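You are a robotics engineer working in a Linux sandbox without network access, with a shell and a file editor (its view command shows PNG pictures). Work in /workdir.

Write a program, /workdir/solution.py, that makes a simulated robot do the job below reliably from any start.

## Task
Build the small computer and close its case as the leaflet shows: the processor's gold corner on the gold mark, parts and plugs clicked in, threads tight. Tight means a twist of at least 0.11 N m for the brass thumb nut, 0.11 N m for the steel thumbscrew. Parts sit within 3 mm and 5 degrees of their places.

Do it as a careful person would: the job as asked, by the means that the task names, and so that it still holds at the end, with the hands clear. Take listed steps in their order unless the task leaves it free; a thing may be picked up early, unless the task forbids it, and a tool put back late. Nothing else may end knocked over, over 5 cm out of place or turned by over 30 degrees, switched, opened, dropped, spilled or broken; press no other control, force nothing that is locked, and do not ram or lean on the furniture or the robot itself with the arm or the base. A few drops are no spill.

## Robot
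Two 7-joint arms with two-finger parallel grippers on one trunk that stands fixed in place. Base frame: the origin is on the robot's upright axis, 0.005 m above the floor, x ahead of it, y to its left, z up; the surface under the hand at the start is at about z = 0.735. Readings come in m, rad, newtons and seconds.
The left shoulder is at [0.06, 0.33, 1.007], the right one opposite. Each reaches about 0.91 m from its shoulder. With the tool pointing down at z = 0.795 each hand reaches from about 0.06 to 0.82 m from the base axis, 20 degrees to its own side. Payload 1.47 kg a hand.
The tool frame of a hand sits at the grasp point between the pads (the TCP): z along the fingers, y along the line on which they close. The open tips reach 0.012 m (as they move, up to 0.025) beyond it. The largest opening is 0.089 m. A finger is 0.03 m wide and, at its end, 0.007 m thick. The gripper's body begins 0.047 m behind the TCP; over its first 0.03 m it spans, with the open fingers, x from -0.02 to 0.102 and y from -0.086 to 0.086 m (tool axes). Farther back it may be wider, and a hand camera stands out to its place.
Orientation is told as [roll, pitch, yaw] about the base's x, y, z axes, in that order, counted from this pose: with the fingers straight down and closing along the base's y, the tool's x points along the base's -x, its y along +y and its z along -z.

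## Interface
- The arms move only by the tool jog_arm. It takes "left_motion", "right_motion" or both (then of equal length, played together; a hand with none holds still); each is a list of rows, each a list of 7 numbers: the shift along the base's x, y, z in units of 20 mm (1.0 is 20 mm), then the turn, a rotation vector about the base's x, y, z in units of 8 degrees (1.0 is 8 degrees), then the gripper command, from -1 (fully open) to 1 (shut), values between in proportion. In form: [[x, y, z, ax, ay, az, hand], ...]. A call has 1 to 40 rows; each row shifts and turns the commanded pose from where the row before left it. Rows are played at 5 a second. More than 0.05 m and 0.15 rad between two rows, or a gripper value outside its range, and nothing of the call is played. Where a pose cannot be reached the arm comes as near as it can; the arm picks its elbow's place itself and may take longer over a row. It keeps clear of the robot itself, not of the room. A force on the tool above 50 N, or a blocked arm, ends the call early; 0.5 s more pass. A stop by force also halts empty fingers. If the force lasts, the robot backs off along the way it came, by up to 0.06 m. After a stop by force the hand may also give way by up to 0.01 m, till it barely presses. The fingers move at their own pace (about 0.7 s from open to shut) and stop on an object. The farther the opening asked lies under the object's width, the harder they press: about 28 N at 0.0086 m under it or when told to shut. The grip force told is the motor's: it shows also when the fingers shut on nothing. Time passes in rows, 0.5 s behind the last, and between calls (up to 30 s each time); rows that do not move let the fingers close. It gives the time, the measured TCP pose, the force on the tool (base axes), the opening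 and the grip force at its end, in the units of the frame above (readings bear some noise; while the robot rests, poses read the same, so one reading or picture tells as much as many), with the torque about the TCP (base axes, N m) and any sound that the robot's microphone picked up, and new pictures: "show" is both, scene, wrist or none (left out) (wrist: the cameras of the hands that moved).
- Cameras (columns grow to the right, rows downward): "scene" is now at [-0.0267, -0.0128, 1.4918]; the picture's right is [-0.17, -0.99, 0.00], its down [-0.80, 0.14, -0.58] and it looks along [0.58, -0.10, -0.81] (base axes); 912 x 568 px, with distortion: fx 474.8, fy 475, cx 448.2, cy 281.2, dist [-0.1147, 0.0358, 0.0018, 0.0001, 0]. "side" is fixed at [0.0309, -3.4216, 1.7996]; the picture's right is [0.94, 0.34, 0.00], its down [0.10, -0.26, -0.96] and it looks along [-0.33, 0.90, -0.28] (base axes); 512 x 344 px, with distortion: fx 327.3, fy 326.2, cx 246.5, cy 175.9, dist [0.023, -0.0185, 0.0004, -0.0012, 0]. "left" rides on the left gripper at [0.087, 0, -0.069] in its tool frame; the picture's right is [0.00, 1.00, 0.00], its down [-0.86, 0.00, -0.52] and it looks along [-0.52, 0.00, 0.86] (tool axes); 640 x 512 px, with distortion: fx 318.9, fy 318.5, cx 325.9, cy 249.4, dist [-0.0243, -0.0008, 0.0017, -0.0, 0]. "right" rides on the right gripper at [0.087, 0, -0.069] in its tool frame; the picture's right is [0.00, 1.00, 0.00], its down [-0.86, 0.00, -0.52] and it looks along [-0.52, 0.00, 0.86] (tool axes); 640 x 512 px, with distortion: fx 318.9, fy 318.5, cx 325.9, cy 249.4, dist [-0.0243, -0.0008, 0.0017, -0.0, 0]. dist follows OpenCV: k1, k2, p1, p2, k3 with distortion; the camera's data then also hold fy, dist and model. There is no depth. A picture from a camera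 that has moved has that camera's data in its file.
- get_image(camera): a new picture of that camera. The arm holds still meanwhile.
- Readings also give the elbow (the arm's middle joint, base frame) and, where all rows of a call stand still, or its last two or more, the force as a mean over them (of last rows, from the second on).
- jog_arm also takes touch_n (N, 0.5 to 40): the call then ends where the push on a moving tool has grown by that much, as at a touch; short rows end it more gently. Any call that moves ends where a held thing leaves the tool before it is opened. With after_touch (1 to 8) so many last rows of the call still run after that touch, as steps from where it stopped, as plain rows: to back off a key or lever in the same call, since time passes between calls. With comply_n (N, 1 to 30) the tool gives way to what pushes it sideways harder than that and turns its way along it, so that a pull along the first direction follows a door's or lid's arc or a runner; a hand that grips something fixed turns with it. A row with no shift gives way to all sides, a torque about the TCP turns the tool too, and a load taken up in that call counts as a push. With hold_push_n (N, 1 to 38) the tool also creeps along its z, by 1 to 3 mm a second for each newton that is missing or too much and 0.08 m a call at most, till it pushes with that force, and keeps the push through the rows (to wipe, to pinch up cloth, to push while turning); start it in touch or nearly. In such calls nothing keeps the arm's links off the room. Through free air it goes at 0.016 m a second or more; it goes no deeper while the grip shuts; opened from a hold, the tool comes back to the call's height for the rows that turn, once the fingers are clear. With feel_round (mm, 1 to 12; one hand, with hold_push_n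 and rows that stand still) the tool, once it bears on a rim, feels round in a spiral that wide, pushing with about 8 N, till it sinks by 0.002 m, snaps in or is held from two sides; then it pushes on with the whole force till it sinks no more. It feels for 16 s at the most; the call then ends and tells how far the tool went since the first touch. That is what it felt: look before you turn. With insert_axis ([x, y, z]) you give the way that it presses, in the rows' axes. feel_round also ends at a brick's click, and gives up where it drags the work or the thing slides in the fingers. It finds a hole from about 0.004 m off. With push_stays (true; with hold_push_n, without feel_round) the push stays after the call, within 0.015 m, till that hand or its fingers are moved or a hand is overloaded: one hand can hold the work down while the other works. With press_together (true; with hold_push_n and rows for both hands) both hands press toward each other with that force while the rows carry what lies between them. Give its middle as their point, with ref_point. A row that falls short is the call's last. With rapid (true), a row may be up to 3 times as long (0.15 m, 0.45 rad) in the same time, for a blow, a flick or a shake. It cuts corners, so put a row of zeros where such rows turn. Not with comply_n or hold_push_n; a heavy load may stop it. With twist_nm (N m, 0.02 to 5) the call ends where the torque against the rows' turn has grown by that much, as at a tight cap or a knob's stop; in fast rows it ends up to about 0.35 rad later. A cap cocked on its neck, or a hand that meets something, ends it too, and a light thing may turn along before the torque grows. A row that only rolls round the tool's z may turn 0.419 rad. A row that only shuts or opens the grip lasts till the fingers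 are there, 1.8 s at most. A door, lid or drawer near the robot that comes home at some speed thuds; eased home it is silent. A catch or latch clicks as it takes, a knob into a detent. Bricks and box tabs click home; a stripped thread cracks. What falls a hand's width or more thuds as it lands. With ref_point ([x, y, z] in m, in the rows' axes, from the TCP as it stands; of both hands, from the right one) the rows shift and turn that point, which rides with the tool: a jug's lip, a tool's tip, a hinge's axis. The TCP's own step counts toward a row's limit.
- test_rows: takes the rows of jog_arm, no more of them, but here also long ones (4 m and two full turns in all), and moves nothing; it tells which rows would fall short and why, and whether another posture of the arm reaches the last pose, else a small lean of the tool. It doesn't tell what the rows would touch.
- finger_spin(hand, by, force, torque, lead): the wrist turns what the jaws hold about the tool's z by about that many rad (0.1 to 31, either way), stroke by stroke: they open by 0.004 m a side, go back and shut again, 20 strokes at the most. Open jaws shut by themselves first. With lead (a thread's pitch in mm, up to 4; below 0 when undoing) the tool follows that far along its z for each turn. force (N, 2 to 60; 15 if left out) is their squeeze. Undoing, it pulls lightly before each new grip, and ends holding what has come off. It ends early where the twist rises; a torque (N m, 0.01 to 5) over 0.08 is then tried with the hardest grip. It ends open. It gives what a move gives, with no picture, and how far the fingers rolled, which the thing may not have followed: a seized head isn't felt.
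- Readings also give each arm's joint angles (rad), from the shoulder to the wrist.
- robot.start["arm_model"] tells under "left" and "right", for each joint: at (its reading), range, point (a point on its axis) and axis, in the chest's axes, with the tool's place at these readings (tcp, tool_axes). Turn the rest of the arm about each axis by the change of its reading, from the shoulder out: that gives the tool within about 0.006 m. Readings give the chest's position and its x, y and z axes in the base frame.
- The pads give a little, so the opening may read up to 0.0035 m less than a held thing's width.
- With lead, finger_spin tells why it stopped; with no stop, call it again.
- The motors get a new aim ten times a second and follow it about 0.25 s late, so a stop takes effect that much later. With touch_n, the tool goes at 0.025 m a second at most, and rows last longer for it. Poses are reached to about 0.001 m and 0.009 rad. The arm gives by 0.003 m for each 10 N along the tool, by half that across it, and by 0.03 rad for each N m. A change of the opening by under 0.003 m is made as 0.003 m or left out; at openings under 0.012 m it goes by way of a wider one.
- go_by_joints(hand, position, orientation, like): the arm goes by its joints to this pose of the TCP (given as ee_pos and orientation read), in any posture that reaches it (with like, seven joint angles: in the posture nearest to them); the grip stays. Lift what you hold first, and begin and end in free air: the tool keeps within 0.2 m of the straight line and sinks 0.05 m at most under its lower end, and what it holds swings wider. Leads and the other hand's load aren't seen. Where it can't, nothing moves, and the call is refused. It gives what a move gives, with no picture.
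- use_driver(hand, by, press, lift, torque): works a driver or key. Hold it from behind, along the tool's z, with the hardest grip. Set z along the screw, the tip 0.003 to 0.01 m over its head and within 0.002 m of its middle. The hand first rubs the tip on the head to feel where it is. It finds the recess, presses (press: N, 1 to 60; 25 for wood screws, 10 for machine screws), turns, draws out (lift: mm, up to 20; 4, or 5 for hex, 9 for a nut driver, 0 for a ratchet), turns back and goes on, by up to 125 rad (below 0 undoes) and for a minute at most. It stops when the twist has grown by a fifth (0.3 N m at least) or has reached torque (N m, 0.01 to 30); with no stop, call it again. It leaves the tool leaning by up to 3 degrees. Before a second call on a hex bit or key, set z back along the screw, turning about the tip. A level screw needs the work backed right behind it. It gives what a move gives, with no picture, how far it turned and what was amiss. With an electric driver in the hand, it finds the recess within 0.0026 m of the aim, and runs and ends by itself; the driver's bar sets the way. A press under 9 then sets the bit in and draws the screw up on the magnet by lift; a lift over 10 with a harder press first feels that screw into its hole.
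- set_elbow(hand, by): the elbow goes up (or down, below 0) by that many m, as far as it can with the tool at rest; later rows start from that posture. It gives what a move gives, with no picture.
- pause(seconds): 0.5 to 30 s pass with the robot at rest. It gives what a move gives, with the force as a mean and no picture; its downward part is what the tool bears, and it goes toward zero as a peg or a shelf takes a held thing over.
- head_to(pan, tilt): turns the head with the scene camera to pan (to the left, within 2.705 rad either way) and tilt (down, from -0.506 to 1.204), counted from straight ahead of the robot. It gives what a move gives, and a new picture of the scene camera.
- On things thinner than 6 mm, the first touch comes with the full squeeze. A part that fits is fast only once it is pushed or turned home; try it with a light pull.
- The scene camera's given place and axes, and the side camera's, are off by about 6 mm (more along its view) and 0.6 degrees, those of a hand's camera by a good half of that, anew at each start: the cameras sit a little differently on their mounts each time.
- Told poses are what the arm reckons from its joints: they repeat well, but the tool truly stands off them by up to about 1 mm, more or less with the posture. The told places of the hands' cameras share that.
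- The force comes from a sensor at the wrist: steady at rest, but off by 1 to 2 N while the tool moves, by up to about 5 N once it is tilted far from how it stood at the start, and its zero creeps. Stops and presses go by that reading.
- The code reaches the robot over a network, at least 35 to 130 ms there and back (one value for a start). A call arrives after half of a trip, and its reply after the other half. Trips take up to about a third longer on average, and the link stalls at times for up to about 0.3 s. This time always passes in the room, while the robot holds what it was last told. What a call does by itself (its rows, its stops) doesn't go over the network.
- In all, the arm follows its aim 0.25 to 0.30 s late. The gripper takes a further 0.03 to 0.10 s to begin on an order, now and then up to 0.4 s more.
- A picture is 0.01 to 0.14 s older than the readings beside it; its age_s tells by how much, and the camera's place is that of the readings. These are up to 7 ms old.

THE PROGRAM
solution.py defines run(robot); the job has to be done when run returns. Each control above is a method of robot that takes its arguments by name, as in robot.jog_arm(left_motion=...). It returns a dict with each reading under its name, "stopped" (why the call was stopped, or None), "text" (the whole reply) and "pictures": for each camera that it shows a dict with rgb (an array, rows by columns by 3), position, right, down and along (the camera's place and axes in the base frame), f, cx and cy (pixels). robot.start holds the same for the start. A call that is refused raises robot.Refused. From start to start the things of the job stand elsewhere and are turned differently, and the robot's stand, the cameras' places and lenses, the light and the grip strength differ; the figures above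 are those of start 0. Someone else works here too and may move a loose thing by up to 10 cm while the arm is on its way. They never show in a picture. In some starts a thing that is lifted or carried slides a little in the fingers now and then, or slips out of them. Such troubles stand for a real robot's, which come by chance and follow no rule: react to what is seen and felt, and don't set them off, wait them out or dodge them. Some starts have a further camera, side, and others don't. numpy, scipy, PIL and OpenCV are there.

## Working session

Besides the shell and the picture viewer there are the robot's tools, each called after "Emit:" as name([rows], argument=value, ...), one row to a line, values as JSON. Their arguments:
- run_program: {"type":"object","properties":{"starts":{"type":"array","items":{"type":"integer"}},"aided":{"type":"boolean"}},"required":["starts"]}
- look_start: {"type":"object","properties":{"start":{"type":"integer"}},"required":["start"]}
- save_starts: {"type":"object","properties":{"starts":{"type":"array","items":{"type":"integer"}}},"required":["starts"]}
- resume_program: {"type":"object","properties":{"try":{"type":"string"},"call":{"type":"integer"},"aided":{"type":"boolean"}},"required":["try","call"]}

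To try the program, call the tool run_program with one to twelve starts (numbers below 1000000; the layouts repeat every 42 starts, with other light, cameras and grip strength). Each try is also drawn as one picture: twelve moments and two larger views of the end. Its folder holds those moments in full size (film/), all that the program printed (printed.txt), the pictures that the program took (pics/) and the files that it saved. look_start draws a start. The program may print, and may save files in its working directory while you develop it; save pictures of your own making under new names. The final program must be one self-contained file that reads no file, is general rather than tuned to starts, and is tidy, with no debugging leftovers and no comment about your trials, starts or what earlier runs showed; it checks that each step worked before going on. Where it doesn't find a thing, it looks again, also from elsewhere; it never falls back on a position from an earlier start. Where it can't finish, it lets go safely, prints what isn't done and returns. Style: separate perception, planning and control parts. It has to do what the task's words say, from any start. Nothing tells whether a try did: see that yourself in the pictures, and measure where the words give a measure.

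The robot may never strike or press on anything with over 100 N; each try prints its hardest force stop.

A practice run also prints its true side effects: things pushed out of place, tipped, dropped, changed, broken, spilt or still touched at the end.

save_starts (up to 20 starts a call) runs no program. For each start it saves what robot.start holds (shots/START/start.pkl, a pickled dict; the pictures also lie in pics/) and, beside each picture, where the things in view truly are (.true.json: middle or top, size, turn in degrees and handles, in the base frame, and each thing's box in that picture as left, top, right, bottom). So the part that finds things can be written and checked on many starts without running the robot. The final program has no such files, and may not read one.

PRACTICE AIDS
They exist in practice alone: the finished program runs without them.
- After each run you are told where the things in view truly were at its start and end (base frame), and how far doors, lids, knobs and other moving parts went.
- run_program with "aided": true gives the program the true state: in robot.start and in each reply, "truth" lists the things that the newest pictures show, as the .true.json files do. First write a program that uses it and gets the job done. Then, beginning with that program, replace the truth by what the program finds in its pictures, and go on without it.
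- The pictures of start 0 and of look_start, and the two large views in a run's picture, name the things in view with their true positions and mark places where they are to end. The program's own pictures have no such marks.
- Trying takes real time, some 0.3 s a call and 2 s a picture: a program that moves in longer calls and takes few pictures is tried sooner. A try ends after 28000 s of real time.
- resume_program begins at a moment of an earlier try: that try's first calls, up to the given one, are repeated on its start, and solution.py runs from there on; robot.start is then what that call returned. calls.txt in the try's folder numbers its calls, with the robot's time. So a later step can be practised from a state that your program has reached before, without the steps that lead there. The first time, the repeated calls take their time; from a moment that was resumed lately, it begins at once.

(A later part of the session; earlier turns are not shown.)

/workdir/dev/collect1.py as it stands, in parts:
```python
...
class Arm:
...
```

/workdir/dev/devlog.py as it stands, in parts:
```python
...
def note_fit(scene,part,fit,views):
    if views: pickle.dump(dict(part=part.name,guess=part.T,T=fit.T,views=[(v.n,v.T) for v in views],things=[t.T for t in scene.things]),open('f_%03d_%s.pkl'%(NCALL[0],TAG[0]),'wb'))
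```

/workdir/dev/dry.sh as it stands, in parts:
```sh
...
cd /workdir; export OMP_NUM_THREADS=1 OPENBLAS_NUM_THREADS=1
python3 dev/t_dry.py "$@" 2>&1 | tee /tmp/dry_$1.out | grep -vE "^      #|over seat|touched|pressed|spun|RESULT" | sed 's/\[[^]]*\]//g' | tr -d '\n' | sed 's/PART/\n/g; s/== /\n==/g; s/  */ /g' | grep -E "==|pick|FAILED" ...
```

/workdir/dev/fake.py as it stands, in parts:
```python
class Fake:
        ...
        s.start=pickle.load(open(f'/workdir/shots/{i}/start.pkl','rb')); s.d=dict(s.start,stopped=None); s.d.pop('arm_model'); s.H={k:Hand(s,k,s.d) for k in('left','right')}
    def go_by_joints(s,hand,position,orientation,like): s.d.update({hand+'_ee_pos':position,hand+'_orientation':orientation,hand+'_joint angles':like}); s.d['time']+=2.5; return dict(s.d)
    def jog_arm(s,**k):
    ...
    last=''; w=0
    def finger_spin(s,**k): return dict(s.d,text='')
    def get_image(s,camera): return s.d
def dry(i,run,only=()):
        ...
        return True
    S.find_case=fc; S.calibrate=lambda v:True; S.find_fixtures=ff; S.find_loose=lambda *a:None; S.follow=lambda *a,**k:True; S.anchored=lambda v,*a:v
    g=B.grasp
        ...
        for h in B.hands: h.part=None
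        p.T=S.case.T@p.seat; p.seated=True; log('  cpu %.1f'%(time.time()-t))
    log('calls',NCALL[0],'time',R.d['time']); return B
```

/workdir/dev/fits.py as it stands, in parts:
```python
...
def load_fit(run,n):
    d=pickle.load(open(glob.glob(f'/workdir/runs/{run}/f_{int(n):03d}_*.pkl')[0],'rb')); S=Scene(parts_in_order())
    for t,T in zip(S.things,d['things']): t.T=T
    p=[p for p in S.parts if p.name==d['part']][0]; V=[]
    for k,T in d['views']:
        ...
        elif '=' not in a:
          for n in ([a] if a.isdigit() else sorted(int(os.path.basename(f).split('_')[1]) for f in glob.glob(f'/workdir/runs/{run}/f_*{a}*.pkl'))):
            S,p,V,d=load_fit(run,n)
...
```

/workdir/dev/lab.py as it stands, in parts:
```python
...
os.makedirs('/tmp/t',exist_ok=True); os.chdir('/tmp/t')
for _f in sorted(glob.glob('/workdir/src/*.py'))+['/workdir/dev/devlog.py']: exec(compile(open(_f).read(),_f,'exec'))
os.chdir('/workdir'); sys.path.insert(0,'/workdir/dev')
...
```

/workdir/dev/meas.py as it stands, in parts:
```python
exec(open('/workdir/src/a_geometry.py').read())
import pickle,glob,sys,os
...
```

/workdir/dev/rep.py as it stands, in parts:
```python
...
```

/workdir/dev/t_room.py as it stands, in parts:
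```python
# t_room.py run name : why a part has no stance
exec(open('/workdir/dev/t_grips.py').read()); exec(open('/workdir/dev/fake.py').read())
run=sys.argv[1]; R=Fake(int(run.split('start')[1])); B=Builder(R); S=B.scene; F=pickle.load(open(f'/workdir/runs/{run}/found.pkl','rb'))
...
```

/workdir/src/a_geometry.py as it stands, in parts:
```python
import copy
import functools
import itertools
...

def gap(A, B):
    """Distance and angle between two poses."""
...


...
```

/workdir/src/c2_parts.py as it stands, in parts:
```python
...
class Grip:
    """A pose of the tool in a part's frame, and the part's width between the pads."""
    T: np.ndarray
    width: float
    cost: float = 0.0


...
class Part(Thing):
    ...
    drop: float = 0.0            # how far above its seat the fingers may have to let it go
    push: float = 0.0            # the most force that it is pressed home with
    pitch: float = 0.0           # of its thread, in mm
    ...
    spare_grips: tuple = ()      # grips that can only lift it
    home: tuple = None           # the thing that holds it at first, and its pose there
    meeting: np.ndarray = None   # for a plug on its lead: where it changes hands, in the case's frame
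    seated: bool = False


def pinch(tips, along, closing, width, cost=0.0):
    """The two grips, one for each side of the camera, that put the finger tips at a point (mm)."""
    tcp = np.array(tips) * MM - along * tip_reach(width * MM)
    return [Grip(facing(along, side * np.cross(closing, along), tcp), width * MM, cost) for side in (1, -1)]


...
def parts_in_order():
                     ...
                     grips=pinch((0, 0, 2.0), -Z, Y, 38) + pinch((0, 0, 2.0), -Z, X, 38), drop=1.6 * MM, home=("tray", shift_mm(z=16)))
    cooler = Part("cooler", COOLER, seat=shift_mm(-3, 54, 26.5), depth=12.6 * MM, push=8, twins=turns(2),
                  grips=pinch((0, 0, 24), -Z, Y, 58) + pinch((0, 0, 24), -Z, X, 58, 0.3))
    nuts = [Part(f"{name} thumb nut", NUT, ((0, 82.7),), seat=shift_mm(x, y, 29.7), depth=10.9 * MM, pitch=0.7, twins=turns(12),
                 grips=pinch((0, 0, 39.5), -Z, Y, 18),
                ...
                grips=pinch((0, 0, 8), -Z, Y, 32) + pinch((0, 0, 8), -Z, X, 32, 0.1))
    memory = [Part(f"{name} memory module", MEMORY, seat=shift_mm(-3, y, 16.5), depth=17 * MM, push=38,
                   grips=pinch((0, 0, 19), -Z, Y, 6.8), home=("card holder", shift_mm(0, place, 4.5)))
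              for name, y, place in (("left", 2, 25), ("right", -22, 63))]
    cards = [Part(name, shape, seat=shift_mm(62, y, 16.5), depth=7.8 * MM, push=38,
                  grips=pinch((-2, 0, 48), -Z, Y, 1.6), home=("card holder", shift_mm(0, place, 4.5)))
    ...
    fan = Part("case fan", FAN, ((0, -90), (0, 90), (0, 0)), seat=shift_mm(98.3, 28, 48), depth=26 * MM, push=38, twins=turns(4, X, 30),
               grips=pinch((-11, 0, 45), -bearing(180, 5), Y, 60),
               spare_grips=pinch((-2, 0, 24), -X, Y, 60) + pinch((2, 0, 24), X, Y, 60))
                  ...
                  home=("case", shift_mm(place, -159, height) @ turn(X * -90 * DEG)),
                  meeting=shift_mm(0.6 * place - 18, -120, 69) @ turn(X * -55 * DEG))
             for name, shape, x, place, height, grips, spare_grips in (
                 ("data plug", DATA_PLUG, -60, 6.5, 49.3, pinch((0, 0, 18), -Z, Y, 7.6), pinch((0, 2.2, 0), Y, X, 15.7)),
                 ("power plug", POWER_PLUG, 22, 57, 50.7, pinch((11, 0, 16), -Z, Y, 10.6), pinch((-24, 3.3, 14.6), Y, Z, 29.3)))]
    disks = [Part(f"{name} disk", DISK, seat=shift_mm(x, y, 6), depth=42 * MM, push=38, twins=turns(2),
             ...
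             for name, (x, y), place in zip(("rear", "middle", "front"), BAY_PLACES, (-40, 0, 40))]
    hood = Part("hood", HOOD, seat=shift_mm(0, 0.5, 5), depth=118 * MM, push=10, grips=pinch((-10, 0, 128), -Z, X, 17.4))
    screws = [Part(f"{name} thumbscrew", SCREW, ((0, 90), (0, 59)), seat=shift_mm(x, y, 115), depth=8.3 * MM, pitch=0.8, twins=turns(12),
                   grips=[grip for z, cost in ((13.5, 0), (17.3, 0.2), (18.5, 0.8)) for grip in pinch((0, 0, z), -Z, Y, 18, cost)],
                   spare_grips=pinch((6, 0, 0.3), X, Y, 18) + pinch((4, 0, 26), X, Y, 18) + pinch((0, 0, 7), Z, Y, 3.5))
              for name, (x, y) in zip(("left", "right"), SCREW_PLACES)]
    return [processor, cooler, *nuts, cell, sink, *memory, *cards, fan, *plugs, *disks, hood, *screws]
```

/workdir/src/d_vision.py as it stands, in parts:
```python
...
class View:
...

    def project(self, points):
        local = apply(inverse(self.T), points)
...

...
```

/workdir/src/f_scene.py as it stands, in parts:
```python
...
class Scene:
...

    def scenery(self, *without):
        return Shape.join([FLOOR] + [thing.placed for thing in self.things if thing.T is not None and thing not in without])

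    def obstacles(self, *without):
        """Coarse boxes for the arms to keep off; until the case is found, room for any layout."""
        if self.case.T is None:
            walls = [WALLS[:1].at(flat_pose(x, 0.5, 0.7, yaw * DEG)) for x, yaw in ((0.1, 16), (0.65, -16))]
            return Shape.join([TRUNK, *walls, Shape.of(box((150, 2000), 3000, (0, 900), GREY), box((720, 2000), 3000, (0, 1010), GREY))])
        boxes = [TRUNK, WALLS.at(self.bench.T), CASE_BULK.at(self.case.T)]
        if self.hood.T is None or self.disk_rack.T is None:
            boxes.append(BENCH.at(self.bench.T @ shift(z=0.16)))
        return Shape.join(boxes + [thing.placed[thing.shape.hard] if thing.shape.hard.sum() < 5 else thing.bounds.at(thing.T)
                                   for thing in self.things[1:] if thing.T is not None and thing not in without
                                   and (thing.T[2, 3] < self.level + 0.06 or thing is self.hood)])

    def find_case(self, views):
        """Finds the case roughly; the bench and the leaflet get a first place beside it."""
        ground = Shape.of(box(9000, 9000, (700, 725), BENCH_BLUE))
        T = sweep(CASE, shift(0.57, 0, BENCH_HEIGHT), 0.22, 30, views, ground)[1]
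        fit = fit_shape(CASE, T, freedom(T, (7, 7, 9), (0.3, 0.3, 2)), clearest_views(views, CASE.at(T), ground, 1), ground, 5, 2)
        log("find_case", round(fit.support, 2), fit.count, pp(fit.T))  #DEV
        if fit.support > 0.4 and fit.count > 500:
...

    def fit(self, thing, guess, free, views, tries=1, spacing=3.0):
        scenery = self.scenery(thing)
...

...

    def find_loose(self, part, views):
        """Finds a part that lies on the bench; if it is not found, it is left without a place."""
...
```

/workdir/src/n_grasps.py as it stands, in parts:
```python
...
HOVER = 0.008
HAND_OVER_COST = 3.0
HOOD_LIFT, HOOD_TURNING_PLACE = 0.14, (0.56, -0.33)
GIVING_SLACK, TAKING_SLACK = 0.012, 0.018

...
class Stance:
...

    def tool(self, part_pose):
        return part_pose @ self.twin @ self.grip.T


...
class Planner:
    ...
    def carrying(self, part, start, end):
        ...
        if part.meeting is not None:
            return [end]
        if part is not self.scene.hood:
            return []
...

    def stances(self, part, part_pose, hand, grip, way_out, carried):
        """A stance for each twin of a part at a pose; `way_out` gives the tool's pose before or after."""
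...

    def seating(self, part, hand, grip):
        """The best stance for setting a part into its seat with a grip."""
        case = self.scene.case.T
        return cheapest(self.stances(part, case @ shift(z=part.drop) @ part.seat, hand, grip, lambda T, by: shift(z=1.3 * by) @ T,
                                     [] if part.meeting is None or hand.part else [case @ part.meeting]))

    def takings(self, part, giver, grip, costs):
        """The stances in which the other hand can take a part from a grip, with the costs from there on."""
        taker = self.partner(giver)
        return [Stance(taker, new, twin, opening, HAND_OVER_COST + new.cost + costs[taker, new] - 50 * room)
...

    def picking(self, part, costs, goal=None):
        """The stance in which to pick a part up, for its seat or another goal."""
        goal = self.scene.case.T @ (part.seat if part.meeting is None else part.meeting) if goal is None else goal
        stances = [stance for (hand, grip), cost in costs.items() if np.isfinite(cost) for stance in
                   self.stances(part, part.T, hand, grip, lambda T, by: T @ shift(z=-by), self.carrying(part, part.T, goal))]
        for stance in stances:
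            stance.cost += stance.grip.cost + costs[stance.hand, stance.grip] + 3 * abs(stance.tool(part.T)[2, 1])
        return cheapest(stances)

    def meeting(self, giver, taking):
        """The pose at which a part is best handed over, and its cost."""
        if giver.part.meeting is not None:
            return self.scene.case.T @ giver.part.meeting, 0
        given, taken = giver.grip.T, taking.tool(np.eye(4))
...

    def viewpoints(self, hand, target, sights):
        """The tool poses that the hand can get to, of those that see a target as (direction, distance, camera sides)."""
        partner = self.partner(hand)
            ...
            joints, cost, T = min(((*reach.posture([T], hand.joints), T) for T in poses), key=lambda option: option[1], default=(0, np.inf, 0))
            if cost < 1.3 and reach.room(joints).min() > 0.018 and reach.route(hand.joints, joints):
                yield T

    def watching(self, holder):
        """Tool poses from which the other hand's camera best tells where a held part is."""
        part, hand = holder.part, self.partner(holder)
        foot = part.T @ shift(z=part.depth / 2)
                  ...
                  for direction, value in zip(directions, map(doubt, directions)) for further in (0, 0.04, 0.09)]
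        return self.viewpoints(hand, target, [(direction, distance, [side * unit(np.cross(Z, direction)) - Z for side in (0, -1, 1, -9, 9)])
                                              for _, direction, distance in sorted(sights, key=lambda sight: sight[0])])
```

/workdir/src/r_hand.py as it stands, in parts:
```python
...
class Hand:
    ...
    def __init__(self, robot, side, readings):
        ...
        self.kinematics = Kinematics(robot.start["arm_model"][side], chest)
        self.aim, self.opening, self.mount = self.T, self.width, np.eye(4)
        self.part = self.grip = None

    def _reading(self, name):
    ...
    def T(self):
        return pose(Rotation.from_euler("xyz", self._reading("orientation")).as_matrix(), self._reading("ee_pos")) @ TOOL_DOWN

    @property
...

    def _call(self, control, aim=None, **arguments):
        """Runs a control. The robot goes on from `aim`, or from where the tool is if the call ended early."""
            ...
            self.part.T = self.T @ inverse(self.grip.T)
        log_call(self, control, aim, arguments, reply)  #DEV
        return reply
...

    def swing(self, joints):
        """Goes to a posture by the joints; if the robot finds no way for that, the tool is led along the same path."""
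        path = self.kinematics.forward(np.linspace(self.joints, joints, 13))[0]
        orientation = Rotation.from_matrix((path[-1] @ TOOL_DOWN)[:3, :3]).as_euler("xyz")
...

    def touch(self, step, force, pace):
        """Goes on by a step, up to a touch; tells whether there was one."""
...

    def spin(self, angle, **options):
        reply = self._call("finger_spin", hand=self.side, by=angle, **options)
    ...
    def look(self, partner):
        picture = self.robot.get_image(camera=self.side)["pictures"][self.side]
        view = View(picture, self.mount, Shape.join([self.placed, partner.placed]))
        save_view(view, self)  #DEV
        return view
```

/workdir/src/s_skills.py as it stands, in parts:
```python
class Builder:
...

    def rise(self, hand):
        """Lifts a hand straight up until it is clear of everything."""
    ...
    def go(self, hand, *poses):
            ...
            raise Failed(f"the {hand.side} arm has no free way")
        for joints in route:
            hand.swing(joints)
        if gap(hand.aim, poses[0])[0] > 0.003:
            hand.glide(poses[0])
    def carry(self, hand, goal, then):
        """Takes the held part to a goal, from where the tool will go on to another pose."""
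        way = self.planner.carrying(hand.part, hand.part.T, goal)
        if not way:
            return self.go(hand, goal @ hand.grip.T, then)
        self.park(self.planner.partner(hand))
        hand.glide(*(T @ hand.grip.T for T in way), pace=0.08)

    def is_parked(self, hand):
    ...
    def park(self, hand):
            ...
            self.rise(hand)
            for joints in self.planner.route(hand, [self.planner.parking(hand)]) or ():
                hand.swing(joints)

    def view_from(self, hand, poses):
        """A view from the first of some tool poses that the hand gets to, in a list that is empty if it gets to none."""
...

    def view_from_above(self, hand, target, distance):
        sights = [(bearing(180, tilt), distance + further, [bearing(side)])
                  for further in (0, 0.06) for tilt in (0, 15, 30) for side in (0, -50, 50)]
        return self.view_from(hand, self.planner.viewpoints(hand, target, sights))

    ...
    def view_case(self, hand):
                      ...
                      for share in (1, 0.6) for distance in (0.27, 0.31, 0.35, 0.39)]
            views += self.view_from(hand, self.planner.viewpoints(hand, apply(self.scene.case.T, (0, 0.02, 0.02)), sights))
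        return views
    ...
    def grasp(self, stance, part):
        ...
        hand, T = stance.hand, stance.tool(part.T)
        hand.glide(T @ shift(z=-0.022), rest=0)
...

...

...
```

```bash
cd /workdir && python3 - <<'E'
exec(open('dev/rep.py').read())
# ---- geometry
rep('src/a_geometry.py','''def gap(A, B):''','''def halfway(A, B):
    return pose((A @ turn(rotvec_of(inverse(A) @ B) / 2))[:3, :3], (A[:3, 3] + B[:3, 3]) / 2)


def gap(A, B):''')
# ---- parts
rep('src/c2_parts.py','''    """A pose of the tool in a part's frame, and the part's width between the pads."""
    T: np.ndarray
    width: float
    cost: float = 0.0
''','''    """A pose of the tool in a part's frame, the part's width between the pads, and the side that the tool slants in from."""
    T: np.ndarray
    width: float
    cost: float = 0.0
    slant: tuple = (0, 0, 0)

    def backed(self, distance):
        return shift(*distance * unit(self.slant - self.T[:3, 2])) @ self.T
''')
between('src/c2_parts.py','    push: float = 0.0 ','    pitch:','''    rest: float = 0.0            # how far above its seat it rests until it is clicked in or screwed down
''')
rep('src/c2_parts.py','# the thing that holds it at first, and its pose there','# the name of the thing that holds it, and its pose there')
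rep('src/c2_parts.py','''    seated: bool = False
''','''    seated: bool = False

    @property
    def clicks(self):
        return self.rest > 0 and not self.pitch
''')
rep('src/c2_parts.py','def pinch(tips, along, closing, width, cost=0.0):','def pinch(tips, along, closing, width, cost=0.0, slant=(0, 0, 0)):')
rep('src/c2_parts.py','width * MM, cost) for side','width * MM, cost, slant) for side')
s=open('src/c2_parts.py').read()
s=s.replace('push=38','rest=1.5 * MM').replace(' push=5,','').replace(' push=8,','').replace(' push=10,','')
open('src/c2_parts.py','w').write(s)
rep('src/c2_parts.py','depth=10.9 * MM, pitch=0.7,','depth=10.9 * MM, rest=5 * MM, pitch=0.7,')
rep('src/c2_parts.py','depth=8.3 * MM, pitch=0.8,','depth=8.3 * MM, rest=4.5 * MM, pitch=0.8,')
rep('src/c2_parts.py','seat=shift_mm(-3, 54, 26.5), depth=12.6','seat=shift_mm(-3, 54, 27), depth=12.2')
rep('src/c2_parts.py','seat=shift_mm(-3, y, 16.5), depth=17 ','seat=shift_mm(-3, y, 16), depth=17.5 ')
rep('src/c2_parts.py','seat=shift_mm(62, y, 16.5), depth=7.8','seat=shift_mm(62, y, 16), depth=8.3')
rep('src/c2_parts.py','meeting=shift_mm(0.6 * place - 18, -120, 69)','meeting=shift_mm(0.85 * x - 3, -115, 67)')
rep('src/c2_parts.py','pinch((0, 0, 18), -Z, Y, 7.6)','pinch((-7, 0, 18), -Z, Y, 7.6, slant=-0.7 * X)')
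rep('src/c2_parts.py','pinch((11, 0, 16), -Z, Y, 10.6), pinch((-24, 3.3, 14.6), Y, Z, 29.3)','pinch((-4, 0, 14), -Z, Y, 10.6, slant=-0.7 * X), pinch((31, 3.3, 14.6), Y, Z, 29.3)')
rep('src/c2_parts.py','''pinch((0, 0, 7), Z, Y, 3.5))''','''pinch((0, 0, 7), Z, Y, 3.5)
                   + pinch((4, 0, -8.7), X, Y, 3.5) + pinch((10, 0, 20), bearing(0, 121), Y, 18) + pinch((4, 0, 11), X, Z, 22, 1))''')
# ---- scene
between('src/f_scene.py','    def scenery(self, *without):','    def obstacles(','''    def scenery(self, *without):
        return Shape.join([FLOOR] + [thing.placed for thing in self.things if thing.T is not None and thing not in without])

    def held_by(self, thing):
        return [part for part in self.parts if part.home and part.home[0] == thing.name]

    def holder_of(self, part):
        return next((thing for thing in self.things if part in self.held_by(thing)), None)

    def laden(self, thing):
        """The shape of a thing with the parts that it holds, and the scenery round them."""
        held = self.held_by(thing)
        return Shape.join([thing.shape, *(part.shape.at(part.home[1]) for part in held)]), self.scenery(thing, *held)

    def move(self, thing, T):
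        """Gives a thing a new pose, or none; the parts that it holds go with it."""
        thing.T = T
        for part in self.held_by(thing):
            part.T = None if T is None else T @ part.home[1]

''')
between('src/f_scene.py','    def fit(self, thing, guess','    def find_loose(','''    def fit(self, thing, guess, free, views, tries=1):
        shape, scenery = self.laden(thing)
        views = clearest_views(views, shape.at(guess), scenery)
        fit = fit_shape(shape, guess, free, views, scenery, min(1.6 + 35 * thing.size, 6), tries)
        fit.colour = colour_agreement(shape.at(fit.T), views, scenery)
        return fit

    def anchor(self, views):
        """For each view, the correction that puts the case in its place: the arm's error. Follows the case if it has slid."""
        def fit_each():
            shape = Shape.join([CASE, HOOD.at(self.hood.home[1])]) if self.hood.seated else CASE
            scenery = self.scenery(self.case, self.hood.seated and self.hood)
            fits = [fit_shape(shape, self.case.T, freedom(self.case.T, 1.3, 0.18), [view], scenery, 5) for view in views]
            log("    anchor", *("%.2f %d %s" % (fit.support, fit.count, tw(self.case.T, fit.T)) for fit in fits))  #DEV
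            return fits, max(fits, key=lambda fit: fit.count)

        fits, widest = fit_each()
        if widest.count > 150 and widest.support < 0.4:
            found = self.search(self.case, [self.case.T], 0.11, 30, views)
            if found.support > widest.support + 0.08:
                self.move(self.case, flat_pose(*found.T[:2, 3], self.level, yaw_of(found.T)))
                fits, widest = fit_each()
        good = [fit.count > 80 and fit.support > 0.3 for fit in fits]
        drift = sum(twist_between(self.case.T, fit.T) * usable for fit, usable in zip(fits, good)) / 4
        self.move(self.case, twisted(self.case.T, drift * (1, 1, 0, 0, 0, 1)))
        return [self.case.T @ inverse(fit.T) if usable else np.eye(4) for fit, usable in zip(fits, good)]

    def follow(self, thing, views, shifts, turns, frame=None, further=4):
        """Fits a thing near where it is thought to be, or further off if it is not there; tells whether it was seen."""
        frame = shift(*apply(thing.T, thing.middle)) if frame is None else frame
        free = freedom(thing.T, shifts, turns, frame)
        near, far = self.fit(thing, thing.T, free, views), self.fit(thing, thing.T, (free.T * further).T, views, 3)
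        fit = far if far.support > near.support + 0.05 else near
        log("    follow", thing.name, "near %.2f far %.2f c %.2f n %d" % (near.support, far.support, fit.colour, fit.count), "moved", tw(frame, fit.T @ inverse(thing.T) @ frame))  #DEV
        note_fit(self, thing, fit, views)  #DEV
        seen = fit.support > 0.3 and fit.count > 14 and fit.colour > 0.1
        if seen:
            self.move(thing, fit.T)
        return seen

    def follow_resting(self, part, views):
        """Fits a part that rests on something, after the holder that it stands in; tells whether it was seen."""
        holder = self.holder_of(part)
        return all(self.follow(thing, views, (1.5, 1.5, 0.3), (0.1, 0.1, 0.05 / thing.size), further=(4, 4, 1, 1, 1, 4))
                   for thing in (holder, part) if thing not in (None, self.case))

    def search(self, thing, guesses, reach, leeway, views):
        """The best fit of a thing that rests near one of the guesses."""
        shape, scenery = self.laden(thing)
        found = sorted((sweep(shape, T, reach, leeway, views, scenery) for T in guesses), key=lambda hit: -hit[0])
        log("  swept", [((apply(T, thing.middle)[:2] * 1e3).astype(int).tolist(), round(s, 2)) for s, T in found[:4]])  #DEV
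        fits, play = [Fit(None)], 1.2 + 8 * thing.size
        for score, T in found[:3]:
            if score > 0.6 * found[0][0]:
                free = freedom(T, (play, play, 0.1), (0, 0, 1.5 + 0.1 / thing.size), shift(*apply(T, thing.middle)))
                fits += [self.fit(thing, T @ way, free, views) for way in turns(1 + (thing is self.hood))]
        fits.sort(key=lambda fit: -fit.merit)
        log("search", thing.name, *("(%.2f s%.2f c%.2f n%d %s)" % (f.merit, f.support, f.colour, f.count, (apply(f.T, thing.middle)[:2] * 1e3).round()) for f in fits[:3] if f.T is not None))  #DEV
        return fits[0]

    def find_fixtures(self, views):
        """Finds the bench, the leaflet, the hood and the holders, with the parts that stand in them."""
        self.move(self.case, self.case.T)
        self.bench.T, self.leaflet.T = self.case.T @ BENCH_BY_CASE, None
        self.bench.T = fit_shape(BENCH, self.bench.T, freedom(self.bench.T, (8, 8, 0), (0, 0, 0.3), self.case.T), views,
                                 Shape.join([self.scenery(self.bench), TRUNK]), 12).T
        for thing, xs, y, leeway in ((self.hood, (-0.08, 0.04, 0.16), -0.43, 90), (self.leaflet, (0.22,), 0.33, 15),
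                                     (self.tray, (-0.17,), 0.11, 15), (self.disk_rack, (-0.1,), 0.42, 60),
                                     (self.card_rack, (0.08,), 0.37, 45)):
            fit = self.search(thing, [self.case.T @ shift(x, y) for x in xs], 0.14, leeway, views)
            self.move(thing, fit.T if fit.support > 0.22 else None)
        return all(thing.T is not None for thing in (self.hood, self.leaflet, self.tray, self.card_rack, self.disk_rack))

''')
rep('src/d_vision.py','''    def project(self, points):''','''    def correct(self, change):
        self.told, self.blinds = change @ self.told, self.blinds.at(change)

    def project(self, points):''')
rep('src/a_geometry.py','import copy\n','')
# ---- planner
rep('src/n_grasps.py','''    def tool(self, part_pose):
        return part_pose @ self.twin @ self.grip.T
''','''    def tool(self, part_pose, back=0.0):
        return part_pose @ self.twin @ self.grip.backed(back)
''')
rep('src/n_grasps.py','''            return [end]
        if part is not''','''            return [shift(z=0.006) @ halfway(start, end), end]
        if part is not''')
between('src/n_grasps.py','    def stances(self','    def seating(','''    def stances(self, part, part_pose, hand, grip, way_out, carried, aside=0.0):
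        """A stance for each twin of a part at a pose; `way_out` gives the tool's pose before or after."""
        scenery = Shape.join([self.scene.scenery(part), WALLS.at(self.scene.bench.T)]).at(shift_mm(z=-0.8))
        reach = self.reach(hand, self.parked[self.partner(hand)], part)
        for twin in (twin @ shift(*aside * grip.T[:3, 1]) for twin in part.twins):
            T, *later = (pose @ twin @ grip.T for pose in (part_pose, *carried))
            if T[2, 2] < -0.3:
                opening, cost = finger_room([T, way_out(T, 0.02), way_out(T, APPROACH), *later], grip.width, scenery)
                if np.isfinite(cost):
                    yield Stance(hand, grip, twin, opening, cost + reach.posture([reach.above(way_out(T, APPROACH)), T, *later])[1], later)

''')
between('src/n_grasps.py','    def seating(','    def takings(','''    def seating(self, part, hand, grip):
        """The best stance for setting a part into its seat with a grip."""
        seat = self.scene.case.T @ shift(z=part.drop) @ part.seat
        further = [seat @ turn(-Z * FIRST_TURN * share) for share in (0.5, 1) if part.pitch]
        if part.meeting is not None and not hand.part:
            further.append(self.scene.case.T @ part.meeting)
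        return cheapest(self.stances(part, seat, hand, grip, lambda T, by: shift(z=1.3 * by) @ T, further))

''')
between('src/n_grasps.py','    def picking(','    def meeting(','''    def picking(self, part, costs, goal=None):
        """The stance in which to pick a part up, for its seat or another goal; in a tight place, off its middle."""
        goal = self.scene.case.T @ (part.seat if part.meeting is None else part.meeting) if goal is None else goal
        for offsets in ((0,), (-0.002, 0.002)):
            stances = [stance for (hand, grip), cost in costs.items() if np.isfinite(cost) for aside in offsets for stance in
                       self.stances(part, part.T, hand, grip, lambda T, by: T @ shift(z=-by), self.carrying(part, part.T, goal), aside)]
            for stance in stances:
                stance.cost += stance.grip.cost + costs[stance.hand, stance.grip] + 3 * abs(stance.tool(part.T)[2, 1])
            if cheapest(stances):
                break
        return cheapest(stances)

''')
rep('src/n_grasps.py','HAND_OVER_COST = 3.0\n','HAND_OVER_COST = 3.0\nFIRST_TURN = 1.6\n')
# ---- hand
rep('src/r_hand.py','''        self.aim, self.opening, self.mount = self.T, self.width, np.eye(4)
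        self.part = self.grip = None
''','''        self.mount, self.error = np.eye(4), np.eye(4)
        self.aim, self.opening = self.T, self.width
        self.part = self.grip = None
        self.clicked = False
''')
rep('src/r_hand.py','''        return pose(Rotation.from_euler("xyz", self._reading("orientation")).as_matrix(), self._reading("ee_pos")) @ TOOL_DOWN
''','''        told = pose(Rotation.from_euler("xyz", self._reading("orientation")).as_matrix(), self._reading("ee_pos"))
        return self.error @ told @ TOOL_DOWN
''')
rep('src/r_hand.py','''    def _call(self, control''','''    def correct(self, change):
        """Takes in by how much the tool truly stands off its reading; that holds until the arm swings elsewhere."""
        self.error, self.aim = change @ self.error, change @ self.aim
        if self.part:
            self.part.T = self.T @ inverse(self.grip.T)

    def _call(self, control''')
rep('src/r_hand.py','''        log_call(self,''','''        heard = str(reply.get("heard"))
        self.clicked = heard.rfind("snap") > heard.rfind("pop") or self.clicked and "pop" not in heard
        log_call(self,''')
rep('src/r_hand.py','''        path = self.kinematics.forward(np''','''        self.correct(inverse(self.error))
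        path = self.kinematics.forward(np''')
rep('src/r_hand.py','''    def spin(self''','''    def bear_down(self, force, zero):
        """One step toward pressing straight down with a force: the arm gives both upward and outward under it."""
        outward = unit((self.aim[:3, 3] - self.kinematics.shoulder) * (1, 1, 0))
        give = (np.diag((0.12, 0.12, 0.27)) + 0.07 * (np.outer(outward, Z) + np.outer(Z, outward))) * MM
        self.jog([shift(*give @ (self.force - zero - force * Z)) @ self.aim], pace=0.02, rest=2)
        return self.force[2] - zero[2]

    def spin(self''')
rep('src/r_hand.py','''        view = View(picture, self.mount, Shape.join([self.placed, partner.placed]))
''','''        view = View(picture, self.mount, Shape.join([self.placed, partner.placed]))
        view.told = self.error @ view.told
''')
# ---- skills
rep('src/s_skills.py','''    def rise(self, hand):''','''    def look_at_case(self, *hands):
        """A view by each hand, with the arms' errors taken out by the look of the case."""
        views = [self.look(hand) for hand in hands]
        for hand, view, change in zip(hands, views, self.scene.anchor(views)):
            hand.correct(change)
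            view.correct(change)
        return views

    def rise(self, hand):''')
rep('src/s_skills.py','''        hand.glide(*(T @ hand.grip.T for T in way), pace=0.08)
''','''        hand.glide(*(T @ hand.grip.T for T in way), pace=0.08, **({} if hand.part.meeting is None else {"touch_n": 7}))
''')
rep('src/s_skills.py','''        hand.glide(T @ shift(z=-0.022), rest=0)
        if hand.touch(T[:3, 2] * 0.022, 6, 0.02) and gap(hand.T, T)[0] > 0.003:
            hand.glide(hand.aim @ shift(z=-0.03))
''','''        hand.glide(stance.tool(part.T, 0.022), rest=0)
        if hand.touch((T - hand.aim)[:3, 3], 6, 0.02) and gap(hand.T, T)[0] > 0.003:
            hand.glide(stance.tool(part.T, APPROACH))
''')
rep('src/s_skills.py','''            hand.glide(hand.aim @ shift(z=-0.03))
''','''            hand.glide(stance.tool(part.T, APPROACH))
''')
rep('src/s_skills.py','''        hand.part, hand.grip = part, Grip(''','''        part.home, hand.part, hand.grip = None, part, Grip(''')
rep('src/s_skills.py','self.scene.follow(part, [self.look(hand)], (1.5, 1.5, 0.5), (0.5, 0.5, 1.5))','self.scene.follow_resting(part, [self.look(hand)])')
rep('src/s_skills.py','self.go(taker, taking.tool(part.T) @ shift(z=-2 * APPROACH),','self.go(taker, taking.tool(part.T, 0.035) @ shift(z=-0.075),')
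rep('src/s_skills.py','taker.glide(taking.tool(part.T) @ shift(z=-0.035))','taker.glide(taking.tool(part.T, 0.035))')
rep('src/s_skills.py','(1, 0.6, 1), (0.7, 2, 0.7), hand.T','(1, 0.4, 1), (0.5, 2, 0.5), hand.T')
between('src/s_skills.py','    def line_up(',None,'''    def line_up(self, hand, place):
        """Brings the held part close over its place in the case, as both cameras see it."""
        part, watcher = hand.part, self.planner.partner(hand)
        self.rise(watcher)
        watcher.set_opening(0)
        for T in itertools.islice(self.planner.watching(hand), 1):
            self.go(watcher, T)
        for _ in range(3):
            self.see_held(hand, self.look_at_case(hand, watcher))
            error = twist_between(self.scene.case.T @ place, part.T)
            log("  over seat", tw(self.scene.case.T @ place, part.T))  #DEV
            if np.hypot(*error[:2]) < 0.003 and np.linalg.norm(error[3:5]) < 3 * DEG:
                break
            hand.glide(shift(z=part.depth + HOVER) @ self.scene.case.T @ place @ hand.grip.T)
        hand.glide(shift(z=part.depth + 0.002) @ self.scene.case.T @ place @ hand.grip.T, pace=0.02, rest=2)

    def lower(self, hand, seat):
        """Lowers the held part until it rests in its seat, feeling for the way in if it meets the rim."""
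        def is_down():
            log("  down?", tw(seat, part.T))  #DEV
            return twist_between(seat, part.T)[2] < part.rest + 0.0018

        part = hand.part
        hand.touch(-Z * (part.depth + 0.005), 3, 0.006 + part.depth / 20)
        for feeling in ({}, {"feel_round": 3}, {"feel_round": 3}):
            if is_down():
                return
            hand.press(7, 1 + 50 * part.depth, **feeling)
        if not is_down():
            hand.glide(shift(z=part.depth + HOVER - twist_between(seat, part.T)[2]) @ hand.aim, pace=0.03)
            raise Failed("it did not go into its seat")

    def click_in(self, hand, zero):
        """Presses the held part down, harder step by step, until it clicks or slides in the fingers."""
        force, start = 0, hand.T[2, 3]
        for _ in range(12):
            if hand.clicked or force > 38 or hand.T[2, 3] < start - 0.007:
                break
            force = hand.bear_down(force + 7, zero)
        log("  clicked", hand.clicked, "%.1f N, sank %.1f" % (force, (start - hand.T[2, 3]) * 1e3))  #DEV
        for _ in range(2):
            hand.bear_down(0, zero)

    def screw_down(self, hand, seat):
        """Starts the thread, takes a new grip with the tool on the thread's axis and turns until it is tight."""
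        part, turned = hand.part, hand.part.T
        self.park(self.planner.partner(hand))
        hand.jog([turned @ turn(-Z * angle) @ hand.grip.T for angle in np.linspace(0, FIRST_TURN, 15)], hold_push_n=3)
        hand.aim = hand.T
        log("  started", tw(seat, part.T))  #DEV
        axis = facing(seat[:3, 2], -hand.T[:3, 0], apply(seat, twist_between(seat, part.T)[2] * Z))
        centred = min((axis @ grip.T for grip in part.grips[:2]), key=lambda T: gap(T, hand.T)[1])
        log("  centre by", tw(hand.T, centred))  #DEV
        hand.let_go(hand.grip.width + 0.008)
        self.look(hand)  #DEV
        hand.glide(centred, pace=0.02)
        for _ in range(4):
            stopped = hand.spin(31, lead=part.pitch, torque=0.16)["stopped"]
            if stopped:
                break
        return "torque asked" in str(stopped)

    def put_in(self, hand):
        """Sets the held part into its seat and fastens it there."""
        part, scene = hand.part, self.scene
        stance = self.planner.seating(part, hand, hand.grip)
        if stance is None:
            raise Failed("the fingers have no room at its seat")
        place = part.seat @ stance.twin
        log("  seat", "cost %.2f open %.1f" % (stance.cost, stance.opening * 1e3), pp(scene.case.T @ place @ hand.grip.T))  #DEV
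        self.carry(hand, shift(z=part.depth + HOVER) @ scene.case.T @ place, [stance.tool(scene.case.T @ part.seat), *stance.later])
        self.line_up(hand, place)
        seat, zero, hand.clicked = scene.case.T @ place, hand.force, False
        self.lower(hand, seat)
        if part.pitch:
            fast = self.screw_down(hand, seat)
        else:
            if part.clicks:
                self.click_in(hand, zero)
            hand.let_go(stance.opening)
        hand.glide(shift(z=0.04) @ hand.aim, pace=0.05)
        views = self.look_at_case(*(each for each in self.hands if not self.is_parked(each)))
        part.T = scene.case.T @ place
        scene.follow(part, views, 1, 1)
        log("  RESULT", part.name, tw(scene.case.T @ place, part.T), fast if part.pitch else hand.clicked)  #DEV
        part.home, part.seated = ("case", inverse(scene.case.T) @ part.T), True
        self.park(self.planner.partner(hand))

    def install(self, part):
        costs = self.planner.costs_to_seat(part)
        stance = self.pick(part, costs)
        while stance.grip not in part.grips or not self.planner.seating(part, stance.hand, stance.hand.grip):
            stance = self.hand_over(stance.hand, costs)
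        self.put_in(stance.hand)
''')
rep('src/s_skills.py','''from where the tool will go on to another pose."""''','''from where the tool will go on through other poses."""''')
rep('src/s_skills.py','return self.go(hand, goal @ hand.grip.T, then)','return self.go(hand, goal @ hand.grip.T, *then)')
rep('src/s_skills.py','self.carry(giver, meeting, meeting @ giver.grip.T @ shift(z=-APPROACH))','self.carry(giver, meeting, [meeting @ giver.grip.backed(APPROACH)])')
# ---- dev
rep('dev/fake.py','S.anchored=lambda v,*a:v','S.anchor=lambda v:[np.eye(4)]*len(v)')
rep('dev/fake.py',"return dict(s.d,text='')","return dict(s.d,stopped='torque asked')")
rep('dev/fake.py',"p.T=S.case.T@p.seat; p.seated=True;","p.T=S.case.T@p.seat; p.seated=True; p.home=('case',p.seat);")
rep('dev/fake.py',"s.d['time']+=2.5;","s.d['time']+=2.5; s.d['stopped']=None;")
rep('dev/dry.sh','over seat|touched|pressed|spun|RESULT','over seat|down\\?|clicked|started|centre by|RESULT')
rep('dev/devlog.py',"things=[t.T for t in scene.things]),open('f_%03d_%s.pkl'%(NCALL[0],TAG[0]),'wb'))","things=[t.T for t in scene.things]),open('f_%03d_%s%s.pkl'%(NCALL[0],TAG[0],'' if isinstance(part,Part) else '_holder'),'wb'))")
rep('dev/fits.py',"glob.glob(f'/workdir/runs/{run}/f_{int(n):03d}_*.pkl')[0]","sorted(glob.glob(f'/workdir/runs/{run}/f_{int(n):03d}_*.pkl'))[0]")
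rep('dev/fits.py',"for p in S.parts if p.name","for p in S.things if p.name")
rep('dev/fits.py',"sorted(int(os.path.basename(f).split('_')[1]) for f in glob.glob(f'/workdir/runs/{run}/f_*{a}*.pkl'))","sorted({int(os.path.basename(f).split('_')[1]) for f in glob.glob(f'/workdir/runs/{run}/f_*{a}*.pkl')})")
E
cat dev/t_survey.py dev/sum_survey.py; W=300 dev/dry.sh 0
```

```text
exec(open('/workdir/dev/lab.py').read())
cv2.setNumThreads(1)
RUNS={int(r.split('start')[1]):os.path.basename(r) for r in sorted(glob.glob('runs/00[68]_*'))}
for i in map(int,sys.argv[1:]):
    M,C=pickle.load(open(f'runs/{RUNS[i]}/cal.pkl','rb')); V=load_run(RUNS[i],M); print('== start',i)
    S=Scene(parts_in_order()); t=time.time(); S.find_case(load_run(RUNS[i])[:1] if 0 else [v for v in load_run(RUNS[i],None,'*left_survey')][:1]); print('case err',tw(C,S.case.T) if S.case.T is not None else None,round(time.time()-t)); S.case.T=C; t=time.time()
    S.find_fixtures(V); t1=time.time(); loose=[p for p in S.parts if p.T is None]; [S.find_loose(p,V) for p in sorted(loose,key=lambda p:-np.prod(p.bounds.half)) if not p.home and p is not S.hood]
    print('time',round(t1-t),round(time.time()-t1),'leaflet',pp(inverse(C)@S.leaflet.T)[[0,1,5]],'missing',[p.name for p in S.things if p.T is None])
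    ims=[]
    for p in [p for p in loose if p.pitch or p.name=='case fan']+[S.hood]:
        if p.T is None: ims.append(np.zeros((9,9,3),np.uint8)); continue
        v=clearest_views(V,p.placed,S.scenery(p),1)[0]; ims.append(overlay(v,p.placed,S.scenery(p),size=150))
    mont(ims,6,1,f'/tmp/s{i}.png')
    pickle.dump([th.T for th in S.things],open(f'runs/{RUNS[i]}/found.pkl','wb'))
import re
for l in open('/tmp/c.out'):
    if l.startswith('=='): print('\n'+l.strip(),end=' ')
    m=re.match(r'search (.*?) \((\S+) s(\S+) c\S+ n(\d+) \[(.*?)\]',l)
    if m: print(m[1].split()[0][:4],m[2],*(['n'+m[4],m[5].replace('.','').split()] if 'screw' in m[1] else []),end=' | ')
    if l.startswith(('time','Trace')) or 'Error' in l: print(l.strip(),end='')
==start 0views 18
 processor pick left 1 cost 0.05 open 56.2 seat cost 0.02 open 56.2 cpu 7.9
 cooler pick left 1 cost 0.11 open 76.2 seat cost 0.03 open 76.2 cpu 11.5
 rear thumb nut pick right 2 cost 3.56 open 26.2 hand over 0 cost 3.49 + 0.80 seat cost 0.74 open 36.2 cpu 14.4
 front thumb nut pick left 6 cost 6.76 open 36.2 hand over 3 cost 6.32 + 0.77 hand over 0 cost 3.47 + 0.66 seat cost 0.72 open 36.2 FAILED front thumb nut the right arm has no free way cpu 25.3
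 clock cell pick left 0 cost 0.05 open 21.4 seat cost 0.03 open 21.4 cpu 4.5
 heat sink pick left 3 cost 0.20 open 50.2 seat cost 0.03 open 50.2 cpu 7.4
 left memory module pick left 1 cost 0.65 open 25.0 seat cost 0.69 open 15.2 cpu 3.6
 right memory module pick left 1 cost 1.40 open 25.0 seat cost 1.44 open 12.4 cpu 3.5
 sound card pick left 1 cost 0.05 open 19.8 seat cost 0.10 open 19.8 cpu 3.7
 network card pick left 1 cost 0.05 open 19.8 seat cost 0.10 open 19.8 cpu 3.4
 case fan pick left 3 cost 5.39 open 78.2 hand over 0 cost 5.38 + 0.72 seat cost 2.66 open 68.4 cpu 9.3
 data plugFAILED data plug the fingers have no room to take it cpu 0.5
 power plug pick right 2 cost 8.42 open 41.9 hand over 0 cost 4.95 + 0.00 seat cost 1.40 open 16.2 cpu 2.1
 rear disk pick left 1 cost 0.07 open 25.2 seat cost 0.08 open 25.2 cpu 1.7
 middle disk pick left 1 cost 0.20 open 25.2 seat cost 0.22 open 19.6 cpu 4.7
 front disk pick left 1 cost 0.20 open 25.2 seat cost 0.22 open 19.6 cpu 4.3
 hood pick right 0 cost 0.78 open 35.6 seat cost 0.17 open 35.6 cpu 2.1
 left thumbscrew pick left 13 cost 3.89 open 21.7 hand over 0 cost 3.86 + 0.79 seat cost 1.11 open 36.2 cpu 23.5
 right thumbscrew pick left 12 cost 3.64 open 21.7 hand over 1 cost 3.54 + 0.85 seat cost 0.79 open 36.2 cpu 19.0calls 525 time 885.8000000000263
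```

```bash
cd /workdir && python3 - <<'E'
exec(open('dev/rep.py').read())
rep('src/n_grasps.py','Shape.join([self.scene.scenery(part), WALLS.at(self.scene.bench.T)]).at(shift_mm(z=-0.8))','Shape.join([self.scene.scenery(part, self.scene.bench), Shape.join([BENCH, WALLS]).at(self.scene.bench.T @ shift_mm(z=-1))])')
rep('src/c2_parts.py','pinch((-11, 0, 45), -bearing(180, 5), Y, 60)','pinch((-13, 0, 45), -bearing(180, 5), Y, 60)')
rep('src/n_grasps.py',' and reach.route(hand.joints, joints):',':')
rep('src/n_grasps.py','''                yield T

    def watching''','''                route = reach.route(hand.joints, joints)
                if route:
                    return route
        return []

    def watching''')
rep('src/n_grasps.py','''    def viewpoints(self, hand, target, sights):
        """The tool poses that the hand can get to, of those that see a target as (direction, distance, camera sides)."""''','''    def route_to_see(self, hand, target, sights):
        """A route to the first of some sights of a target (direction, distance, camera sides) that the hand can get to."""''')
rep('src/n_grasps.py','''    def watching(self, holder):
        """Tool poses from which the other''','''    def route_to_watch(self, holder):
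        """A route to where the other''')
rep('src/n_grasps.py','''return self.viewpoints(hand, target, [(direction, distance, [side * unit(np.cross(Z, direction)) - Z for side in (0, -1, 1, -9, 9)])
''','''return self.route_to_see(hand, target, [(direction, distance, [side * unit(np.cross(Z, direction)) - Z for side in (0, -1, 1, -9, 9)])
  ''')
between('src/s_skills.py','    def view_from(self, hand, poses):','    def view_from_above(','''    def view_from(self, hand, target, sights):
        """A view from the first of some sights that the hand gets to, in a list that is empty if it gets to none."""
        self.rise(hand)
        route = self.planner.route_to_see(hand, target, sights)
        hand.swing(*route)
        return [self.look(hand)] if route else []

''')
rep('src/s_skills.py','self.view_from(hand, self.planner.viewpoints(hand, target, sights))','self.view_from(hand, target, sights)')
rep('src/s_skills.py','self.view_from(hand, self.planner.viewpoints(hand, apply(self.scene.case.T, (0, 0.02, 0.02)), sights))','self.view_from(hand, apply(self.scene.case.T, (0, 0.02, 0.02)), sights)')
rep('src/s_skills.py','''        for T in itertools.islice(self.planner.watching(hand), 1):
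            self.go(watcher, T)
''','''        watcher.swing(*self.planner.route_to_watch(hand))
''')
rep('src/s_skills.py','''        for joints in route:
            hand.swing(joints)
''','''        hand.swing(*route)
''')
rep('src/s_skills.py','''            for joints in self.planner.route(hand, [self.planner.parking(hand)]) or ():
                hand.swing(joints)
''','''            hand.swing(*self.planner.route(hand, [self.planner.parking(hand)]) or ())
''')
between('src/r_hand.py','    def swing(self, joints):','    def touch(','''    def swing(self, *route):
        """Goes through postures by the joints; where the robot finds no way for that, the tool is led along the same path."""
        for joints in route:
            self.correct(inverse(self.error))
            path = self.kinematics.forward(np.linspace(self.joints, joints, 13))[0]
            orientation = Rotation.from_matrix((path[-1] @ TOOL_DOWN)[:3, :3]).as_euler("xyz")
            try:
                reply = self._call("go_by_joints", path[-1], hand=self.side, position=path[-1, :3, 3].tolist(),
                                   orientation=orientation.tolist(), like=joints.tolist())
            except Failed:
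                reply = self.jog(path[1:], pace=0.1)
            if reply["short"]:
                raise Failed(f"the {self.side} arm was stopped on its way")

''')
E
cat > /tmp/t1.py <<'E'
exec(open('/workdir/dev/lab.py').read()); exec(open('/workdir/dev/fake.py').read())
R=Fake(0); B=Builder(R); S=B.scene; F=pickle.load(open('/workdir/runs/011_start0/found.pkl','rb'))
for t,T in zip(S.things,F): t.T=T
p=S.parts[11]; h=B.hands[1]; g=p.spare_grips[0]; re=B.planner.reach(h,B.planner.parked[B.hands[0]],p)
for P in (p.T,*B.planner.carrying(p,p.T,S.case.T@p.meeting)):
    Q=h.kinematics.postures(P@g.T); st=re.strain(Q); k=np.argsort(st)[:70]; r=re.room(Q[k],False)
    print(len(Q),[(Q[k[i]].round(1).tolist(),round(r[i].min()*1e3),r[i].argmin()) for i in (0,10,30)])
import cProfile,pstats
pr=cProfile.Profile(); pr.enable(); B.planner.costs_to_seat(S.parts[2]); pr.disable(); pstats.Stats(pr).sort_stats('cumtime').print_stats(12)
E
OMP_NUM_THREADS=1 python3 /tmp/t1.py | cut -c1-230 | grep -v "^$"; uptime
```

```text
159 [([0.2, 0.3, 0.0, 2.2, -0.0, 0.7, -1.1], -47, 13), ([-0.4, 0.3, 0.6, 2.2, -0.3, 0.7, -0.9], -42, 13), ([-0.0, 0.7, 0.4, 1.5, 2.8, -1.0, 2.3], 39, 5)]
189 [([0.1, 0.1, 0.2, 2.4, 0.5, 0.5, -1.5], -39, 5), ([-0.8, 0.2, 1.0, 2.4, 0.2, 0.5, -1.3], -30, 5), ([0.3, 0.5, -0.3, 1.8, -2.5, -0.8, 1.5], -13, 13)]
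219 [([-0.1, 0.1, 0.3, 2.5, 1.1, 0.6, -2.1], -57, 5), ([-0.0, 0.5, -0.0, 2.1, -2.1, -0.7, 0.9], -102, 13), ([2.0, -0.3, -1.8, 2.6, 0.7, 0.3, -1.8], -44, 13)]
         1042187 function calls (1039387 primitive calls) in 4.901 seconds
   Ordered by: cumulative time
   List reduced from 175 to 12 due to restriction <12>
   ncalls  tottime  percall  cumtime  percall filename:lineno(function)
        1    0.000    0.000    4.901    4.901 /workdir/src/n_grasps.py:120(costs_to_seat)
        4    0.000    0.000    4.030    1.008 /workdir/src/n_grasps.py:106(seating)
5014/2214    0.002    0.000    4.030    0.002 {built-in method builtins.min}
        4    0.000    0.000    4.030    1.007 /workdir/src/n_grasps.py:23(cheapest)
       48    0.001    0.000    4.029    0.084 /workdir/src/n_grasps.py:24(<genexpr>)
       52    0.002    0.000    4.029    0.077 /workdir/src/n_grasps.py:95(stances)
       48    0.029    0.001    2.902    0.060 /workdir/src/m_paths.py:49(posture)
     4272    2.263    0.001    2.263    0.001 {built-in method numpy._core._multiarray_umath.c_einsum}
      192    0.071    0.000    2.207    0.011 /workdir/src/m_paths.py:20(room)
      240    0.237    0.001    2.006    0.008 /workdir/src/b_solids.py:71(distance)
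     2064    0.203    0.000    1.748    0.001 /workdir/src/b_solids.py:131(clearance)
 04:06:02 up  1:41,  0 users,  load average: 0.69, 0.48, 0.43
```

```bash
cd /workdir && sed -i '/cProfile/d' /tmp/t1.py && cat >> /tmp/t1.py <<'E'
pl,ra=re.balls(Q[k[0]]); print((pl[0]*1e3).round().astype(int).tolist())
O=re.obstacles
for b in (5,13): print(sorted((round(O[[j]].distance(pl[0,b])*1e3),(O.centre[j]*1e3).round().tolist(),(O.half[j]*1e3).round().tolist()) for j in range(len(O)))[0])
print(B.planner.parked, (re.other_balls[0][0]*1e3).round().astype(int).tolist())
E
OMP_NUM_THREADS=1 python3 /tmp/t1.py | cut -c1-700 | tail -4
```

```text
[[138, -321, 1294], [379, -263, 1045], [54, -400, 1007], [74, -331, 1153], [118, -228, 1297], [503, -159, 818], [402, -243, 1062], [446, -232, 990], [365, -274, 1035], [434, -309, 1022], [448, -255, 943], [440, -247, 943], [471, -239, 892], [507, -230, 833], [454, -166, 816], [428, -165, 824], [402, -188, 865], [483, -173, 816], [506, -184, 824], [519, -217, 865], [456, -222, 894], [475, -143, 941]]
(-2, [546.0, -170.0, 777.0], [62.0, 58.0, 42.0])
(17, [546.0, -170.0, 777.0], [62.0, 58.0, 42.0])
{<__main__.Hand object at 0x7f1baff09310>: array([-0.36, -0.46,  0.24,  1.99,  0.11,  1.59, -0.14]), <__main__.Hand object at 0x7f1bc5b4e780>: array([-0.22, -0.39, -0.05,  1.96, -0.02,  1.58, -0.27])} [[-14, 288, 1292], [325, 329, 1377], [85, 264, 1007], [0, 307, 1138], [-27, 382, 1302], [48, 359, 1378], [320, 364, 1377], [236, 352, 1375], [328, 309, 1377], [400, 340, 1377], [400, 340, 1280], [206, 312, 1374], [147, 303, 1373], [77, 293, 1371], [400, 355, 1125], [400, 380, 1135], [400, 400, 1185], [400, 325, 1125], [400, 300, 1135], [400, 280, 1185], [400, 340, 1220], [494, 340, 1212]]
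```

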